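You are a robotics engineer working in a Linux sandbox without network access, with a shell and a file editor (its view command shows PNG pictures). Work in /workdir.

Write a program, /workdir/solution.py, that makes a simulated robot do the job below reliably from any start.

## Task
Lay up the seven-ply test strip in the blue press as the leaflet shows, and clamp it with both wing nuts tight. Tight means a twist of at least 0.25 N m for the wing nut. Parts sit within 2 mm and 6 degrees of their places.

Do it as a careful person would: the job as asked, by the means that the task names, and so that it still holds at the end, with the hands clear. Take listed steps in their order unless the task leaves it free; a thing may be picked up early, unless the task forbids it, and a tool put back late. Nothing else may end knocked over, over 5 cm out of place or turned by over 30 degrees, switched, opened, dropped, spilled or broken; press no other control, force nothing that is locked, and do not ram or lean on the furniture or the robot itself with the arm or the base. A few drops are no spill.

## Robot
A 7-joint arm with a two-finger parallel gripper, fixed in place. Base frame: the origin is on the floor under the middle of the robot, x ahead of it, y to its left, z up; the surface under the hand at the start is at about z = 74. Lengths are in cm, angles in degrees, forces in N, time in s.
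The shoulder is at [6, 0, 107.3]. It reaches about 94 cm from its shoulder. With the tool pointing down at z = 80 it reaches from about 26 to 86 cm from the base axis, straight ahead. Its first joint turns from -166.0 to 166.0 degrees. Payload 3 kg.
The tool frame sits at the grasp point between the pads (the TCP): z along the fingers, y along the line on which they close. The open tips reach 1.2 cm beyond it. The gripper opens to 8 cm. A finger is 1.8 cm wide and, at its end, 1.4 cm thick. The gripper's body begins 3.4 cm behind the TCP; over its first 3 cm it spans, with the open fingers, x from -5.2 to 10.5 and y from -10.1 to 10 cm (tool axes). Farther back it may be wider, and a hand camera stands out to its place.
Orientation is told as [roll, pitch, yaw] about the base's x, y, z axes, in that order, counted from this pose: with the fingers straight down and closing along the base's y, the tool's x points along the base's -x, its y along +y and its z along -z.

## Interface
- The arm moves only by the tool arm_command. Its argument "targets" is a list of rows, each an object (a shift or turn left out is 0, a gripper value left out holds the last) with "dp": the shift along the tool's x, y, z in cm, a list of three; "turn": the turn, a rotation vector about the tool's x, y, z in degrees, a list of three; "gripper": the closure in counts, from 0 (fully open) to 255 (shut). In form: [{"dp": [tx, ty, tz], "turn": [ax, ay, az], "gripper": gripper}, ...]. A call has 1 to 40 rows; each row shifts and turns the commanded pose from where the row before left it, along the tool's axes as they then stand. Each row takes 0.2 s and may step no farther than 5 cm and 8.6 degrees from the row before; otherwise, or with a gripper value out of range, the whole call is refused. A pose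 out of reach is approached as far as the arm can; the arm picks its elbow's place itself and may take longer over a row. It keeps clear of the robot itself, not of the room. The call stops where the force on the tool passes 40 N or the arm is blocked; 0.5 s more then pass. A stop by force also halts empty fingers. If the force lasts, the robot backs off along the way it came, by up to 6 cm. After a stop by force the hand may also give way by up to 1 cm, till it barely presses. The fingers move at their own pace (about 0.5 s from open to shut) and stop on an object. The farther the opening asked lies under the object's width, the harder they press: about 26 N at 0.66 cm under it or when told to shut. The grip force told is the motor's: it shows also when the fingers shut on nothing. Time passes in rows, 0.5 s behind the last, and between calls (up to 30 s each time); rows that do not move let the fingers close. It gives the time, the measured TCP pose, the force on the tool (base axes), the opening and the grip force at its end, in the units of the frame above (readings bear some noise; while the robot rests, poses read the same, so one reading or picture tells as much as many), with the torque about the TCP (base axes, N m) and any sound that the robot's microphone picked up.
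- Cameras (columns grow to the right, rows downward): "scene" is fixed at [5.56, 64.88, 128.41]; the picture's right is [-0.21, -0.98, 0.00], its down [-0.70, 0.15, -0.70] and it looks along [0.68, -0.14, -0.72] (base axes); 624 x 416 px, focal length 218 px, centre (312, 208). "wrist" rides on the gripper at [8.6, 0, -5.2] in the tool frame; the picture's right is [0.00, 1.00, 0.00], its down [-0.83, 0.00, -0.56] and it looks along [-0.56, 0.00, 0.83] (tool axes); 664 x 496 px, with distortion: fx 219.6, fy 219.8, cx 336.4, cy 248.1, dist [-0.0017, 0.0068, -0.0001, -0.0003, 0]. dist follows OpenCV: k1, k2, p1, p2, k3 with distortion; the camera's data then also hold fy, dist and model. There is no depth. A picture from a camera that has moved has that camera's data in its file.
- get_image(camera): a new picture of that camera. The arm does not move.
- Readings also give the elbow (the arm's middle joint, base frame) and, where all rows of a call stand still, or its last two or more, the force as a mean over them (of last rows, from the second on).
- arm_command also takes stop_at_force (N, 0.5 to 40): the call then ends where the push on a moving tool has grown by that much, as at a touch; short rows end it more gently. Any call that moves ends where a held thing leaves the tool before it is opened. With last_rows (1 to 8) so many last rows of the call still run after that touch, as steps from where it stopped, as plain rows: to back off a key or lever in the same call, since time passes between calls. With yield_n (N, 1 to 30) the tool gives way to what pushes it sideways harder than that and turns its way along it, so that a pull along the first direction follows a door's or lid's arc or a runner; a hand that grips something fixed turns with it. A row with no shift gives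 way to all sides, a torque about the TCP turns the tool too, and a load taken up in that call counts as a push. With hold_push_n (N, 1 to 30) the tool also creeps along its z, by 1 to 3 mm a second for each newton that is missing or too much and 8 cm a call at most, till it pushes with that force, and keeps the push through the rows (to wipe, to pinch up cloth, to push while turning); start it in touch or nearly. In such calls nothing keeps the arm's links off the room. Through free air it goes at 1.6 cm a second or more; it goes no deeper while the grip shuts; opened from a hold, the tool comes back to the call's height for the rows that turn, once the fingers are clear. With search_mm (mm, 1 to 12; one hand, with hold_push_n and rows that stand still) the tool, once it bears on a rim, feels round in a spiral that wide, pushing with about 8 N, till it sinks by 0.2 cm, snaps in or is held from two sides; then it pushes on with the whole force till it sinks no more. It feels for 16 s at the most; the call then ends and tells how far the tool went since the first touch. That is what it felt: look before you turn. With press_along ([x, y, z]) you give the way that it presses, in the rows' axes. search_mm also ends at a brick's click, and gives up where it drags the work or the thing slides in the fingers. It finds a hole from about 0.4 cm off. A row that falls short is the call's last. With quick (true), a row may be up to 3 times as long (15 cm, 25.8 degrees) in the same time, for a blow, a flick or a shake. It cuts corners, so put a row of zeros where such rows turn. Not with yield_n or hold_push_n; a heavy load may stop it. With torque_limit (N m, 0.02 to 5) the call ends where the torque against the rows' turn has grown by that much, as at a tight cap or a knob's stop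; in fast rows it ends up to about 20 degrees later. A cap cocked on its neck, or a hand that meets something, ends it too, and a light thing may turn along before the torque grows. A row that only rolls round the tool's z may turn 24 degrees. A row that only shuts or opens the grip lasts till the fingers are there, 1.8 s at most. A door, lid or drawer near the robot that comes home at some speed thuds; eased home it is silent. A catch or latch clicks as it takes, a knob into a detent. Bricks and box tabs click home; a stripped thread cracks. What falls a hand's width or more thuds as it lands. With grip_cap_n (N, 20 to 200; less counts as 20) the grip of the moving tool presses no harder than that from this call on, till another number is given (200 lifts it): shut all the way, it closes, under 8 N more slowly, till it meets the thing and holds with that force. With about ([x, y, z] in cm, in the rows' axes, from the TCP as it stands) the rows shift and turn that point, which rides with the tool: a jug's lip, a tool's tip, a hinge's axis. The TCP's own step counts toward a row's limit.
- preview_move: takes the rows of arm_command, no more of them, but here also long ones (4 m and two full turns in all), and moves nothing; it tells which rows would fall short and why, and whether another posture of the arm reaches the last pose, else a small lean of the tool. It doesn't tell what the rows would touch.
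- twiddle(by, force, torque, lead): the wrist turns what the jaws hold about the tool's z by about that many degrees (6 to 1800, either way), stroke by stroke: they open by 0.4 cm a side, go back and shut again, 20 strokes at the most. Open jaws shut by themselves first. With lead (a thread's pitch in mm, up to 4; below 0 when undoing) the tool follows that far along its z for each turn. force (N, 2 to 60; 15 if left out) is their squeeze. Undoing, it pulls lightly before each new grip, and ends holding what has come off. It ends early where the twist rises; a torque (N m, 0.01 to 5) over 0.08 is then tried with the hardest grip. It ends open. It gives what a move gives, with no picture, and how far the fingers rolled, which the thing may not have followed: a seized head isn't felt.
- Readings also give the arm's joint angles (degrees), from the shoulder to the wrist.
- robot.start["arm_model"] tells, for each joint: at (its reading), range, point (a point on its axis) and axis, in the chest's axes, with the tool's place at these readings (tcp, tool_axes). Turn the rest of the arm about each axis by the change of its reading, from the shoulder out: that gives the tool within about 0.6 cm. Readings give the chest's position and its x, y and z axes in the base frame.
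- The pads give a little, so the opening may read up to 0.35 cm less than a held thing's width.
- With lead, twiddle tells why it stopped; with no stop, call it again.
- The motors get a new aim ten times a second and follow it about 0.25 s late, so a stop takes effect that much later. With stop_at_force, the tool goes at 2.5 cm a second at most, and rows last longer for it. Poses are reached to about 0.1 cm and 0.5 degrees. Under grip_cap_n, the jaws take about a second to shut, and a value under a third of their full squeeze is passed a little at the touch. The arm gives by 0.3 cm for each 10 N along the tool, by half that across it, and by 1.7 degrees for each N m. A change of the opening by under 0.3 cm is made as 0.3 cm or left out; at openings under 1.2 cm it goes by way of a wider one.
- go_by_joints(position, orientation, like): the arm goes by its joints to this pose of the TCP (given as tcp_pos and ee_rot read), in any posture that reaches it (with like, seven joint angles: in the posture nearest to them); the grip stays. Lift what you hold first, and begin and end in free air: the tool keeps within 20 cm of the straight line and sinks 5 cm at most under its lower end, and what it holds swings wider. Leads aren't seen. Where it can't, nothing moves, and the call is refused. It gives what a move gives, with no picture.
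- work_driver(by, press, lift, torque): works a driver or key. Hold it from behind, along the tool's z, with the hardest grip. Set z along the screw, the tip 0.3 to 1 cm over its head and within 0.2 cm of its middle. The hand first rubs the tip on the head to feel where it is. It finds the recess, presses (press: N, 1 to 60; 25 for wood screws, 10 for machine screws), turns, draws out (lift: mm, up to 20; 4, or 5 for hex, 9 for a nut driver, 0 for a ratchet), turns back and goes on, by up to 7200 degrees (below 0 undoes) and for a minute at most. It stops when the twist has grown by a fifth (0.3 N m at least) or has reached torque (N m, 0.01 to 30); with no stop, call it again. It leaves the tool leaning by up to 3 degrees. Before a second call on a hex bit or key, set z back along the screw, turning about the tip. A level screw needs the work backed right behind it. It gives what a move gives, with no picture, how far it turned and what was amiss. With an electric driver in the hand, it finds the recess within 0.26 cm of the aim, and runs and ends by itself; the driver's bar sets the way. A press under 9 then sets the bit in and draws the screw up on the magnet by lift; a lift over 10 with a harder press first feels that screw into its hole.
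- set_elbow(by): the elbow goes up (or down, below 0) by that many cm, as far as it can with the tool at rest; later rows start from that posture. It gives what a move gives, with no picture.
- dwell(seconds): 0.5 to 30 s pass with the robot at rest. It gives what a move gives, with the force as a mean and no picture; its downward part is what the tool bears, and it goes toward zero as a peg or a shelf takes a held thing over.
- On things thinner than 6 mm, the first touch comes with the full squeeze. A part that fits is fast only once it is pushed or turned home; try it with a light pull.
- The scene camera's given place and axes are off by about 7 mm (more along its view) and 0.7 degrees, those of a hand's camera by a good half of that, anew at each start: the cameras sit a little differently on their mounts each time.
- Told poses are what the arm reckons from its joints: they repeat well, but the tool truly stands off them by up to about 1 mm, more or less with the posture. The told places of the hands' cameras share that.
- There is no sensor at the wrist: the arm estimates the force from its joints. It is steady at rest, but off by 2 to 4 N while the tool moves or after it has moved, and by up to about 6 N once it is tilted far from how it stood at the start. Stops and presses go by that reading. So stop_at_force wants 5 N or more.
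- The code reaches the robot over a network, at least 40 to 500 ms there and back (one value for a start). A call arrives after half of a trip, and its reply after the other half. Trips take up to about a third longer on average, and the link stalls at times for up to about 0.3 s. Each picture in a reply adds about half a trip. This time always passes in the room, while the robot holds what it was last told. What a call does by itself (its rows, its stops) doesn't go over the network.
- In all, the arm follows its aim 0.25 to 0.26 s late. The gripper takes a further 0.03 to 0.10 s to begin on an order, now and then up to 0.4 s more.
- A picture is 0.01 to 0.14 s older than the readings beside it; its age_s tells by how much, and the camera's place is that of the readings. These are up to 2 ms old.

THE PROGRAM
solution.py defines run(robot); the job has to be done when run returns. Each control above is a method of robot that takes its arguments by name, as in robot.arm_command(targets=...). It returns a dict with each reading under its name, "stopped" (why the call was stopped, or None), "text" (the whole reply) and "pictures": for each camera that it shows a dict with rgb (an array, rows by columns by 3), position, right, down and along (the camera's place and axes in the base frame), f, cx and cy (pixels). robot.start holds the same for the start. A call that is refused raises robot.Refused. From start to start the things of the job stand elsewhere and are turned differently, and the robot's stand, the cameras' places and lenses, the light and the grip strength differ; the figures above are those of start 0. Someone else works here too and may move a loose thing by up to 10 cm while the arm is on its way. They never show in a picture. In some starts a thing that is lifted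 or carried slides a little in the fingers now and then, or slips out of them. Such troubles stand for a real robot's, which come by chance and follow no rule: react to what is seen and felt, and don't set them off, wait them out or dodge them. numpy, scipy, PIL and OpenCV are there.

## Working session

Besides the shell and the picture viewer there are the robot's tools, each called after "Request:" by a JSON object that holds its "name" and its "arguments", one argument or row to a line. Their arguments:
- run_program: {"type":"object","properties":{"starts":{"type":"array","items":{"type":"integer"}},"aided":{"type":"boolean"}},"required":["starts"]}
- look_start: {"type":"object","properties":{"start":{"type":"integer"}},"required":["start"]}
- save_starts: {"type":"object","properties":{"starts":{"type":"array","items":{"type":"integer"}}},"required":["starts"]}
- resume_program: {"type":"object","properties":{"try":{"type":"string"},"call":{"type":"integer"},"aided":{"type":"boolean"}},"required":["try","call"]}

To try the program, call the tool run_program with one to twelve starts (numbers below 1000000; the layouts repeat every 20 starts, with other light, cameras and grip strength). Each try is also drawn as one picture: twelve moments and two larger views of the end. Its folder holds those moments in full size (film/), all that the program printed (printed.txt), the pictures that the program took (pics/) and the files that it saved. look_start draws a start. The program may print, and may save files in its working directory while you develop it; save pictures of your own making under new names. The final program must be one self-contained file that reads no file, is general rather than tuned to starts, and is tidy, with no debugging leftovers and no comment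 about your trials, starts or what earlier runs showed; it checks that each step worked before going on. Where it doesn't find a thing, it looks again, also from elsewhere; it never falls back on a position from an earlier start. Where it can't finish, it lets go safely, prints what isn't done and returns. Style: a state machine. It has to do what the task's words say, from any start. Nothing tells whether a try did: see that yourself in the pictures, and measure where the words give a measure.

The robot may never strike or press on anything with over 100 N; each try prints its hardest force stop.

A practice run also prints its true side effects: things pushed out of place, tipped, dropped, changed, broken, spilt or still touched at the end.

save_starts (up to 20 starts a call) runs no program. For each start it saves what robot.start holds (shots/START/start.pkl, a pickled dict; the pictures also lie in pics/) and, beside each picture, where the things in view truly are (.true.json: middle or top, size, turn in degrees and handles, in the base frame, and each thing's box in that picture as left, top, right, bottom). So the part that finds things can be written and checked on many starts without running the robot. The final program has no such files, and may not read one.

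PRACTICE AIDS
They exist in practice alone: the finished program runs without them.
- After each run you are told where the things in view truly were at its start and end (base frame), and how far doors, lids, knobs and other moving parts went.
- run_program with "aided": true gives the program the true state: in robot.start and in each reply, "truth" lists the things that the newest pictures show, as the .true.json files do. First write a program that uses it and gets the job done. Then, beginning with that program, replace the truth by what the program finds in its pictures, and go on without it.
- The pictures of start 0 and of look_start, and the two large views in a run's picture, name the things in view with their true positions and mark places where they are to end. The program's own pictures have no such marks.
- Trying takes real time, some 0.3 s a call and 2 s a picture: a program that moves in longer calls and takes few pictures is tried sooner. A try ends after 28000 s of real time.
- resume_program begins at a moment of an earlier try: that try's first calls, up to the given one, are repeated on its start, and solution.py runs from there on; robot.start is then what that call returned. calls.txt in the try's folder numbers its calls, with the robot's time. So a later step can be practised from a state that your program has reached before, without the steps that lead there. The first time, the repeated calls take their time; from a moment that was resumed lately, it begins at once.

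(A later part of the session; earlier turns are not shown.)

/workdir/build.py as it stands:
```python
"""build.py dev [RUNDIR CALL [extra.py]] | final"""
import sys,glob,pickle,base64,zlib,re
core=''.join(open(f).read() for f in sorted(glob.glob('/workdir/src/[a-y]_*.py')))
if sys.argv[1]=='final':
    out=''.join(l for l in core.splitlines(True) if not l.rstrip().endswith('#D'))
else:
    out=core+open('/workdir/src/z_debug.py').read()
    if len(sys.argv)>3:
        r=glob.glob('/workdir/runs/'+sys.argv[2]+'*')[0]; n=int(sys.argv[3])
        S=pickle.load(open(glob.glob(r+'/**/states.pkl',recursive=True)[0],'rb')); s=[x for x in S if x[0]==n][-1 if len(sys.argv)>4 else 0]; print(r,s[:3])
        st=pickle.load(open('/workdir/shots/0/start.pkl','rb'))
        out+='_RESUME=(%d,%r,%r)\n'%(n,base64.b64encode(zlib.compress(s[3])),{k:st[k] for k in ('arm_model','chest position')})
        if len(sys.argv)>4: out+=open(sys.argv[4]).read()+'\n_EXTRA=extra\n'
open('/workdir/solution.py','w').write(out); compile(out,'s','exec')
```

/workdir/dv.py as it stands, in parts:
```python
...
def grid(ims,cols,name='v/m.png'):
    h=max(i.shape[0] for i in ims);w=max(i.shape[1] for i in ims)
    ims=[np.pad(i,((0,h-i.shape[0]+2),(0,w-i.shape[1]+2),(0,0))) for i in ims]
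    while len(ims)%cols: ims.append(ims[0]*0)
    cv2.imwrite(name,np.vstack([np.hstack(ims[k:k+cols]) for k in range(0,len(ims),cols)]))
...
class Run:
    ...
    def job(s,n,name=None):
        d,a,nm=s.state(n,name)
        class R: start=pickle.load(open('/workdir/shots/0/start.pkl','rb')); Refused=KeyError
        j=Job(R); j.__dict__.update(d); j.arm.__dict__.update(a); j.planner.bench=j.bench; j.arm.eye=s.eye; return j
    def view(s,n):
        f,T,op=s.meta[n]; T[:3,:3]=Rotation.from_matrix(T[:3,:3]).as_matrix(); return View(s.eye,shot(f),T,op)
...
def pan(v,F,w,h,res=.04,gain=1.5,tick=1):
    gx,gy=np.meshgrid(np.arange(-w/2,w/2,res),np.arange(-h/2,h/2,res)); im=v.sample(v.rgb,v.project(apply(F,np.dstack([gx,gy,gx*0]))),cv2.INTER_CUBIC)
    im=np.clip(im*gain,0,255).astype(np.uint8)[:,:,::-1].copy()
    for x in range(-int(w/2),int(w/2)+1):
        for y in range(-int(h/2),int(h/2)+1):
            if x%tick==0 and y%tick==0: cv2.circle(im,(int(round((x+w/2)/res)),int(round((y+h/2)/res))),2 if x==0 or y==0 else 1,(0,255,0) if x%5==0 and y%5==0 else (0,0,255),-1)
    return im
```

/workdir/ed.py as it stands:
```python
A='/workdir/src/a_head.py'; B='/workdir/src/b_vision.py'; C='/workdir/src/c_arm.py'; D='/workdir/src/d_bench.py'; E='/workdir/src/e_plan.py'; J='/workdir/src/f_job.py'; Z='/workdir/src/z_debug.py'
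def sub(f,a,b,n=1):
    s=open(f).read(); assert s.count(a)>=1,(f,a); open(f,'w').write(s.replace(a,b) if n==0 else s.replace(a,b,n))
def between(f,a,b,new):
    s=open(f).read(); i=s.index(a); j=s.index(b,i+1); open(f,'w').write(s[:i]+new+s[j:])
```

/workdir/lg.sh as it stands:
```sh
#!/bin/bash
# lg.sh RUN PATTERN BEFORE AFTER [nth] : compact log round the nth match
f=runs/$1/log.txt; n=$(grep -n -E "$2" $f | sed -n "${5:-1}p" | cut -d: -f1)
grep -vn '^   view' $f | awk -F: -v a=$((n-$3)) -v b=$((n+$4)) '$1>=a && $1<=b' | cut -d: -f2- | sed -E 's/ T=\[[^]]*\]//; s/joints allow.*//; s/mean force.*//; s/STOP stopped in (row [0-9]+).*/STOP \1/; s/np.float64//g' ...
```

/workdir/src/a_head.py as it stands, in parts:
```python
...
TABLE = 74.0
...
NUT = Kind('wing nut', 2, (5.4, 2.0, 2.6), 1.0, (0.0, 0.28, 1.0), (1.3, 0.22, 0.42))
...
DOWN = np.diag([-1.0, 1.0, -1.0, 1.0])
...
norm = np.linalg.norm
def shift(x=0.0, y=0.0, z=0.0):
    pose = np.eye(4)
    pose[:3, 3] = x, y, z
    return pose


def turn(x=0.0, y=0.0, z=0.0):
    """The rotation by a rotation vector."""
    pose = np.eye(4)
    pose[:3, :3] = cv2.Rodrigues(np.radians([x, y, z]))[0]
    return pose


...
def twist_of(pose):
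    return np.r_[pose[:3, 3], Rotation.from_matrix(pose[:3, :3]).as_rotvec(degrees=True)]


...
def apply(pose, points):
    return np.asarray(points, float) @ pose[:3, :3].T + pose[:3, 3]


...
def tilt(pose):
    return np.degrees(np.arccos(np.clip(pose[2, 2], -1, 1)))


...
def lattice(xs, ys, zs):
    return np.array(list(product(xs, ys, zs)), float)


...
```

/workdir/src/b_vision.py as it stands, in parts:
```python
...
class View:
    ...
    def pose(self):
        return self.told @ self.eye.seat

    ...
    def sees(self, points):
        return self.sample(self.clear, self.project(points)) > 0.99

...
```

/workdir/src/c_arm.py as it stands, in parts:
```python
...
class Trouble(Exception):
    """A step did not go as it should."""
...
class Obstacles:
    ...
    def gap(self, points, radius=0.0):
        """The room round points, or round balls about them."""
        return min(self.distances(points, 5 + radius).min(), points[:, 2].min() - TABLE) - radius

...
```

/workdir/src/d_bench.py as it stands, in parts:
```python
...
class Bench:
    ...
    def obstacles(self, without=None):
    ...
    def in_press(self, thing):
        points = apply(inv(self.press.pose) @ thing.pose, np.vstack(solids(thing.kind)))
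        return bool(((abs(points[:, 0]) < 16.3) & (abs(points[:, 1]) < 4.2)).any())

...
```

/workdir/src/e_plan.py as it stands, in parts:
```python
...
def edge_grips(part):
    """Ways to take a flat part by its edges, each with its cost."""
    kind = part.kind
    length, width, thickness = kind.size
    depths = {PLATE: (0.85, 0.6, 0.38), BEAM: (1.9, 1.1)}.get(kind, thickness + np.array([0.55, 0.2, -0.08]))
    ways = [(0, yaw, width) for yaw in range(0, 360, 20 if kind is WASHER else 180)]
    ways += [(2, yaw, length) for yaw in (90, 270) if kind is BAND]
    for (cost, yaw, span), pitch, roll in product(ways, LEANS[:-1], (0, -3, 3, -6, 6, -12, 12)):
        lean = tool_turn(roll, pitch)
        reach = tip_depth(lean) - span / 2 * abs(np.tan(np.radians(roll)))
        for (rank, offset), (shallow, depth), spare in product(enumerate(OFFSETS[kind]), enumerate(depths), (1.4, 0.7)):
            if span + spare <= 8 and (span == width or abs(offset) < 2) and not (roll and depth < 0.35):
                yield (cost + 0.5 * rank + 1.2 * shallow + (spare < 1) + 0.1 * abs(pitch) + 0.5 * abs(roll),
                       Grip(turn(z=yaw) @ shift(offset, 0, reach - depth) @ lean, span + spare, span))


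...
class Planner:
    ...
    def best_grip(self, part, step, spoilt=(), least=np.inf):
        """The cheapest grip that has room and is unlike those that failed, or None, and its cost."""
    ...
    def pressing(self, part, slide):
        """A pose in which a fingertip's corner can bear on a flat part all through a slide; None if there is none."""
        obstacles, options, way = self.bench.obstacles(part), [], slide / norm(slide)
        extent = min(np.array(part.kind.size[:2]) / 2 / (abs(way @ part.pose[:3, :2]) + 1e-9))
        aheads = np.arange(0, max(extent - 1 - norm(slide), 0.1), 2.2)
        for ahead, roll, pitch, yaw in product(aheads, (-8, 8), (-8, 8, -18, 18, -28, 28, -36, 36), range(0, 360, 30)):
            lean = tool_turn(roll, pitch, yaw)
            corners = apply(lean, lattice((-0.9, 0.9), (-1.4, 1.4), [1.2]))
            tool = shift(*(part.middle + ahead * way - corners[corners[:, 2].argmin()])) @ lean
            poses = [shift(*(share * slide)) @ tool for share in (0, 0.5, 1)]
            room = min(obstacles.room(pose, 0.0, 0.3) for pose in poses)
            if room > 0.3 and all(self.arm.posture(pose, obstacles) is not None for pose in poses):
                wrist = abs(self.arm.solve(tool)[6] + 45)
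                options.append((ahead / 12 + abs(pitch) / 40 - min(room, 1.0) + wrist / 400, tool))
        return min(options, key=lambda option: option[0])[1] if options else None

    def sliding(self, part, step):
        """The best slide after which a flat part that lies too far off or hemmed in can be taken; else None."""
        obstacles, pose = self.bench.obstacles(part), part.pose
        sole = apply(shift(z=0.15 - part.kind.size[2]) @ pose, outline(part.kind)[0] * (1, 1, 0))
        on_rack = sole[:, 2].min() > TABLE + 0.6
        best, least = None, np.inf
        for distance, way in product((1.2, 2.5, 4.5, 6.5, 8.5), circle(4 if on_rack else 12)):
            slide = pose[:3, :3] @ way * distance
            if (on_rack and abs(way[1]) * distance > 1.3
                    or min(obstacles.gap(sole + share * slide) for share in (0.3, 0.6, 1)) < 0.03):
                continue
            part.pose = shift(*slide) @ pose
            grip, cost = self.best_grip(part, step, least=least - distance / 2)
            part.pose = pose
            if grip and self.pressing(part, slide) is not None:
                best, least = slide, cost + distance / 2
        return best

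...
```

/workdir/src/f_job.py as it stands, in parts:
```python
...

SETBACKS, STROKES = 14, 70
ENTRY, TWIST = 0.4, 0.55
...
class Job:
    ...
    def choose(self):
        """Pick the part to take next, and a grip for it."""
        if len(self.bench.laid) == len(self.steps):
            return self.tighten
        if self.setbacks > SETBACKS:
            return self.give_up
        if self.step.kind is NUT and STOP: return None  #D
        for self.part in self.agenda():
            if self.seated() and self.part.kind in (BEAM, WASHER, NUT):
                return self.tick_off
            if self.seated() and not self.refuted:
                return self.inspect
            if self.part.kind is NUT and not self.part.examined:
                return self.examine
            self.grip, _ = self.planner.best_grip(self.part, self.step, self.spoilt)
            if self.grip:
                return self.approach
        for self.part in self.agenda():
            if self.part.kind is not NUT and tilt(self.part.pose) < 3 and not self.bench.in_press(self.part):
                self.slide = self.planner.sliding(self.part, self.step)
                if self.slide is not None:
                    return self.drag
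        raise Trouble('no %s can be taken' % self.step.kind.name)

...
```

```bash
cd /workdir && W=180 ./lg.sh 029_start100 'does not lie right' 42 0 | grep -v "view\|pic" | head -30; echo; grep -h -A8 "== mount" runs/029_*/log.txt runs/024_*/log.txt | grep "let go\|STOP" | cut -c1-120 | grep -B1 -A1 STOP | head -40
```

```text
== release [15 laid] after call 402 t=751 cpu=58
   #403 arm t=752 p=[46.53, 43.19, 83.39] r=[0.0, 0.9, 25.2] F=[-0.1, -0.2, 0.8] w=3.71 g=0  
   #404 arm t=753 p=[46.59, 43.14, 87.56] r=[0.0, 1.0, 25.2] F=[1.0, -1.0, 0.2] w=3.71 g=0  
== inspect [15 laid] after call 404 t=753 cpu=58
  placed washer 1 [-0.07 -0.09 -0.01  0.   -0.   -0.  ] [(10, 1.0), (7, 1.0), (0, 0), (7, 1.0), (9, 0.78)]
== tick_off [15 laid] after call 405 t=753 cpu=58
== choose [16 laid] after call 405 t=753 cpu=58
  grip washer 0.06 (array([28.33, 73.41, 76.19, -0.  , -0.  , 80.  ]), 4.199999999999999)
== approach [16 laid] after call 405 t=753 cpu=60
   #406 go_ t=758 p=[28.3, 73.38, 87.65] r=[-0.1, -0.1, 79.9] F=[1.6, -1.2, 1.7] w=3.71 g=0  
   #407 arm t=759 p=[28.32, 73.39, 87.65] r=[-0.1, -0.1, 80.0] F=[0.9, -1.1, 1.1] w=4.19 g=0  
  locate [28.29 73.39 75.97 -0.   -0.    0.  ] 1.0 [(10, 1.0), (10, 1.0), (3, 1.0), (4, 1.0), (10, 1.0)]
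   #409 arm t=761 p=[28.31, 73.4, 79.79] r=[-0.2, -0.1, 80.0] F=[0.2, -0.6, 1.8] w=4.19 g=0  
  locate [28.29 73.37 75.99  0.01 -0.25  0.  ] 1.0 [(20, 1.0), (20, 1.0), (4, 1.0), (7, 1.0), (19, 1.0)]
== grasp [16 laid] after call 410 t=761 cpu=60
   #411 arm t=764 p=[28.3, 73.4, 76.24] r=[-0.2, -0.1, 80.0] F=[0.8, 0.9, 0.6] w=4.19 g=0  
   #412 arm t=765 p=[28.3, 73.4, 76.24] r=[-0.2, -0.1, 80.0] F=[0.9, 0.9, 0.7] w=2.62 g=23  
   #413 arm t=767 p=[28.32, 73.35, 87.59] r=[-0.1, -0.1, 79.9] F=[-0.4, 0.3, 0.2] w=2.62 g=24  
== carry [16 laid] after call 413 t=767 cpu=60
   #414 go_ t=771 p=[65.97, 23.76, 87.56] r=[-0.2, 0.1, 35.1] F=[0.3, 0.7, 0.3] w=2.59 g=24  
  in hand [-0.74 -0.08 -0.32  0.33 -0.02 -0.  ] 0.6 [(5, 0.2), (4, 0.5), (8, 0.88), (6, 1.0), (12, 0.42)]
== mount [16 laid] after call 415 t=771 cpu=61
   #416 arm t=773 p=[66.01, 23.67, 84.57] r=[-0.2, 0.1, 35.1] F=[-0.1, 1.1, 0.6] w=2.59 g=24  
   #417 arm t=775 p=[66.04, 23.68, 83.93] r=[-0.3, -0.1, 35.1] F=[0.2, 0.4, 1.7] w=2.59 g=24 STOP row 3
   #418 arm t=783 p=[66.3, 24.2, 83.21] r=[-0.2, -0.2, 34.8] F=[-0.1, 1.3, 1.5] w=2.59 g=24 STOP row 3
   #419 arm t=784 p=[66.28, 24.19, 83.34] r=[-0.2, -0.2, 34.8] F=[0.0, 1.7, 0.7] w=2.59 g=24  
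  let go [ -13.6    -0.55    7.26   -0.03   -0.15 -179.96]
== release [16 laid] after call 419 t=784 cpu=61
   #420 arm t=785 p=[66.29, 24.19, 83.35] r=[-0.2, -0.2, 34.8] F=[0.1, 1.6, 0.9] w=3.78 g=0  
   #421 arm t=786 p=[66.24, 24.21, 87.58] r=[-0.2, -0.2, 34.8] F=[0.5, 0.2, 0.3] w=3.78 g=0  

  let go [  13.82   -0.03    7.33   -0.06   -0.09 -149.76]
   #417 arm t=775 p=[66.04, 23.68, 83.93] r=[-0.3, -0.1, 35.1] F=[0.2, 0.4, 1.7] T=[-0.21, -0.09, 0.2] w=2.59 g=24 STOP 
   #418 arm t=783 p=[66.3, 24.2, 83.21] r=[-0.2, -0.2, 34.8] F=[-0.1, 1.3, 1.5] T=[-0.23, 0.05, 0.2] w=2.59 g=24 STOP st
  let go [ -13.6    -0.55    7.26   -0.03   -0.15 -179.96]
  let go [-0.09  0.01  6.34  0.13  0.12  0.02]
   #443 arm t=872 p=[42.89, 46.88, 83.81] r=[-0.3, -0.5, 45.1] F=[-0.1, -0.1, 1.4] T=[-0.13, 0.03, 0.0] w=2.61 g=26 STOP
   #444 arm t=875 p=[42.79, 46.89, 83.12] r=[0.0, 0.0, 45.2] F=[0.4, -0.2, 0.5] T=[-0.01, 0.15, -0.03] w=2.61 g=25 STOP 
  let go [  13.81    0.05    7.45    0.4     0.46 -150.16]
--
  let go [-13.81  -0.02   6.99   0.14   0.05 179.78]
   #386 arm t=649 p=[41.82, 48.11, 85.19] r=[0.3, -0.8, -45.0] F=[3.9, -0.8, -4.2] T=[0.1, 0.25, 0.08] w=3.99 g=41 STOP 
   #387 arm t=656 p=[41.69, 48.12, 81.51] r=[0.0, -8.1, -44.9] F=[0.9, 0.9, -0.7] T=[0.26, 0.16, 0.02] w=3.99 g=41 STOP 
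  let go [  13.8     0.03    7.36   -0.23   -0.   -149.89]
--
  let go [-0.05 -0.    6.33  0.1  -0.03  0.09]
   #427 arm t=716 p=[48.7, 7.85, 83.8] r=[0.1, 0.4, -10.3] F=[0.5, 0.5, 2.3] T=[-0.12, 0.39, -0.04] w=2.57 g=39 STOP sto
   #428 arm t=722 p=[48.57, 7.71, 83.24] r=[0.2, 0.2, -10.1] F=[1.8, 2.0, -0.6] T=[-0.03, 0.24, 0.1] w=2.57 g=39 STOP st
  let go [  13.66    0.16    7.36   -0.03   -0.41 -120.02]
--
  let go [ 0.    0.02  6.36 -0.1   0.01  0.06]
   #427 arm t=737 p=[53.6, 22.95, 83.97] r=[0.0, 0.0, -9.8] F=[-2.0, 0.2, 3.2] T=[-0.05, -0.27, 0.22] w=2.60 g=24 STOP s
   #428 arm t=740 p=[53.56, 22.9, 83.24] r=[0.0, -0.1, -10.2] F=[-1.0, 0.3, 3.4] T=[0.1, -0.22, 0.14] w=2.60 g=24 STOP s
  let go [  13.79    0.06    7.3    -0.03    0.16 -120.05]
```

```bash
cd /workdir && W=150 ./lg.sh 029_start116 'held thing left' 0 110 2 | grep -v "view\|pic\|go_\|spot\|== \| arm \| dwe " | head -40
```

```text
  TROUBLE the move was stopped: stopped in row 3: the held thing left the tool; the commanded pose is now the measured one
  grip core veneer inf None
  grip core veneer inf None
  grip core veneer 25.6 (array([ 80.22, -38.54,  76.27, -15.97,  -1.45,  76.87]), 5.9)
  grip core veneer inf None
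  grip core veneer inf None
  grip core veneer inf None
  grip core veneer inf None
  grip core veneer 25.66 (array([ 82.43, -34.45,  76.42, -26.56,  12.21,  77.42]), 6.6)
  grip core veneer 25.66 None
  grip core veneer 22.66 (array([ 82.29, -35.03,  76.42, -26.56,  12.21,  77.42]), 6.6)
  grip core veneer 22.66 None
  grip core veneer 21.66 None
  grip core veneer 21.66 None
  locate [ 79.15 -47.74  76.07  -0.48  -0.2   76.47] 1.0 [(15, 1.0), (0, 0), (15, 1.0), (40, 1.0), (0, 0)]
  grip core veneer 22.93 (array([ 82.51, -34.25,  76.35, -20.92,   5.69,  77.83]), 6.6)
  locate [ 80.78 -41.66  76.08  -0.09   0.2   77.02] 1.0 [(15, 1.0), (38, 1.0), (0, 0), (39, 1.0), (0, 0)]
  locate [ 80.77 -41.62  76.     0.05   0.42  77.05] 1.0 [(30, 1.0), (67, 1.0), (0, 0), (70, 1.0), (0, 0)]
  in hand [-0.03 -0.12 -0.03  0.24  0.01 -0.89] 1.0 [(15, 1.0), (17, 1.0), (0, 0), (18, 1.0), (0, 0)]
  grip core veneer 0.13 (array([ 61.22, -49.36,  76.44,   0.  ,  -0.03,  79.77]), 6.6)
  locate [ 61.78 -48.02  76.06  -0.05   0.    81.01] 1.0 [(15, 1.0), (40, 1.0), (15, 1.0), (40, 1.0), (0, 0)]
  locate [ 61.78 -48.02  76.04  -0.45  -0.39  81.03] 1.0 [(30, 1.0), (80, 1.0), (30, 1.0), (80, 1.0), (0, 0)]
```

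```bash
cd /workdir && cat > e1.py <<'E'
from ed import *
sub(E,"0.1 * abs(pitch) + 0.5 * abs(roll),","0.1 * abs(pitch) + roll ** 2 / 11,")
sub(E,'''        aheads = np.arange(0, max(extent - 1 - norm(slide), 0.1), 2.2)
''','''        sole = part.middle + slide - (0, 0, part.kind.size[2])
        aheads = [ahead for ahead in np.arange(0, extent - 1, 2.2) if obstacles.gap(sole[None] + (ahead + 1.8) * way) < 0.35]
''')
sub(E,'''    def sliding(self, part, step):
        """The best slide after which a flat part that lies too far off or hemmed in can be taken; else None."""
''','''    def sliding(self, part, step, least):
        """The best slide after which a flat part that lies far off or hemmed in can be taken at less cost; else None."""
        if part.kind is NUT or tilt(part.pose) > 3 or self.bench.in_press(part):
            return None
''')
sub(E,'''        on_rack = sole[:, 2].min() > TABLE + 0.6
        best, least = None, np.inf
''','''        best, on_rack = None, sole[:, 2].min() > TABLE + 0.6
''')
between(J,"            self.grip, _ = self.planner.best_grip","        raise Trouble('no %s can be taken'",'''            self.grip, cost = self.planner.best_grip(self.part, self.step, self.spoilt)
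            self.slide = self.planner.sliding(self.part, self.step, cost) if cost > AWKWARD + self.setbacks else None
            if self.slide is not None:
                return self.drag
            if self.grip:
                return self.approach
''')
sub(J,"SETBACKS, STROKES = 14, 70","SETBACKS, STROKES, AWKWARD = 14, 70, 20")
E
python e1.py; cat > t5.py <<'E'
from dv import *
import time,dv
dv.log=lambda *a:0
for nm in ('029_start116','022_start4','029_start109'):
    r=Run(nm)
    for n in [s[0] for s in r.S if s[1]=='drag'][:1]:
        j=r.job(n,'choose')
        for k in range(4):
            t=time.time(); st=j.choose().__name__; print(nm,n,st, j.part.kind.name, j.part.middle, j.slide, round(time.time()-t), j.grip and twist_of(j.grip.hold@DOWN))
            if st!='drag': break
            j.part.pose=shift(*(.85*j.slide))@j.part.pose; j.setbacks+=1
E
python t5.py 2>&1 | cut -c1-250
```

```text
029_start116 232 drag core veneer [ 77.5  -51.07  76.12] [0.87 4.42 0.  ] 82 None
029_start116 232 drag core veneer [ 78.24 -47.32  76.12] [0.87 4.42 0.  ] 71 [  9.2    0.     0.23 -11.98   7.97   0.84]
029_start116 232 approach core veneer [ 78.97 -43.56  76.13] None 7 [ 7.6   0.    0.37 -5.84 31.97  1.68]
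022_start4 212 drag core veneer [87.9  19.84 76.08] [-4.1   7.45 -0.  ] 54 None
022_start4 212 approach core veneer [84.42 26.17 76.08] None 6 [ 6.6   0.    0.62 -5.96 15.99  0.84]
029_start109 346 drag pressure plate [57.59 40.02 74.95] [ 5.41 -6.55 -0.01] 56 None
029_start109 346 approach pressure plate [62.19 34.45 74.95] None 2 [ -2.8    0.     0.86 -37.42   0.   176.07]
```

```bash
cd /workdir && ls v | head -30; ls *.png 2>/dev/null | head; python - <<'E'
from dv import *
r=Run('029_start119'); j=r.job(60); L=j.bench.leaflet
best=[]
for k in list(r.meta)[:200]:
    v=r.view(k); P=apply(L.pose,lattice(np.linspace(-20,20,9),np.linspace(-14,14,7),[0]))
    best.append((v.sees(P).mean()/norm(v.pose[:3,3]-L.pose[:3,3])**.5,k))
best.sort(reverse=True); print(best[:4])
ims=[pan(r.view(k),L.pose@turn(z=180)@turn(x=180),44,31,res=.05,gain=1,tick=100) for _,k in best[:2]]
grid(ims,2)
E
```

```text
a.png
b.png
m.png
sc0.png
sc1.png
sc2.png
sc3.png
wr0.png
wr1.png
wr2.png
wr3.png
[(np.float64(0.0893641496644358), 389), (np.float64(0.08574906513376274), 21), (np.float64(0.06949228908352371), 404), (np.float64(0.06610348504651943), 9)]
```

View /workdir/v/m.png

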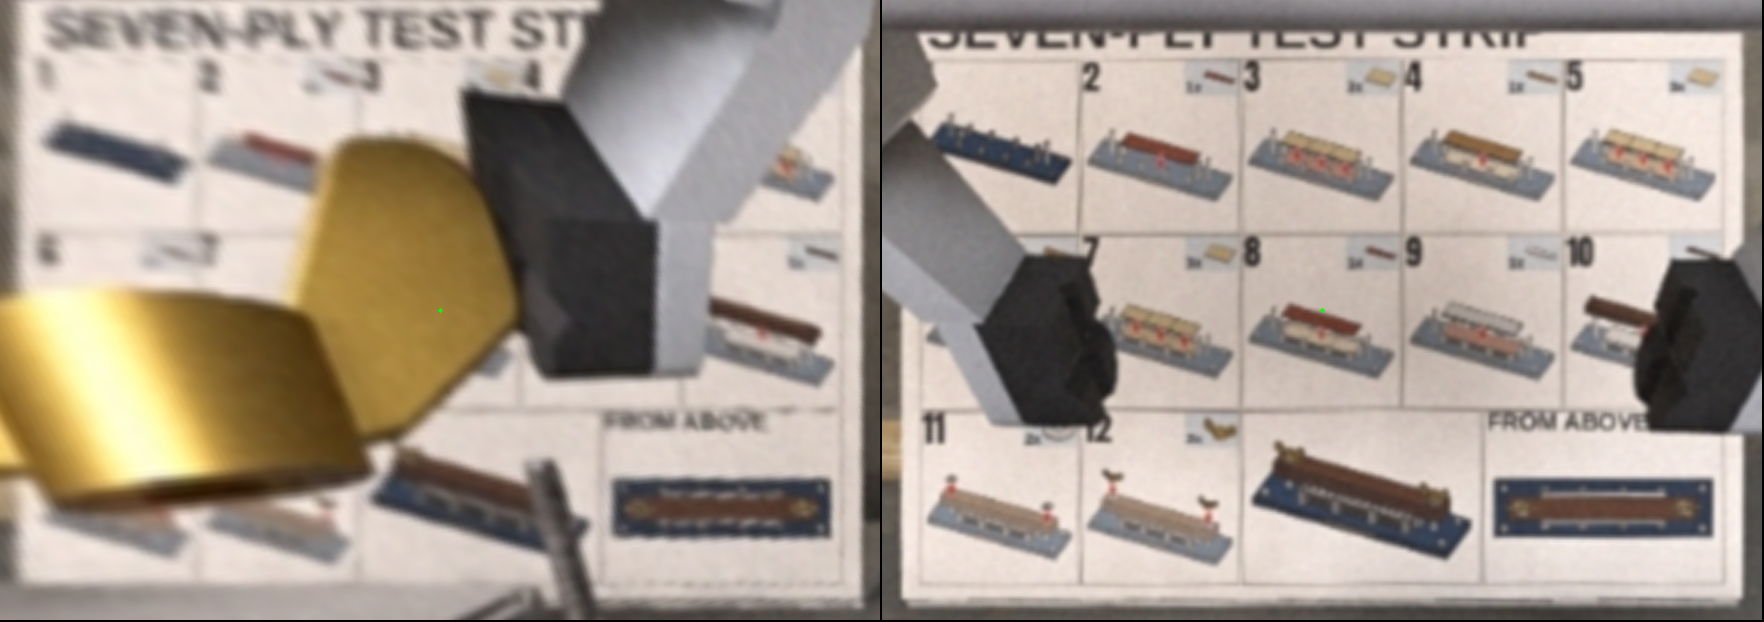

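```bash
cd /workdir && python build.py dev
```

```text
(no output)
```

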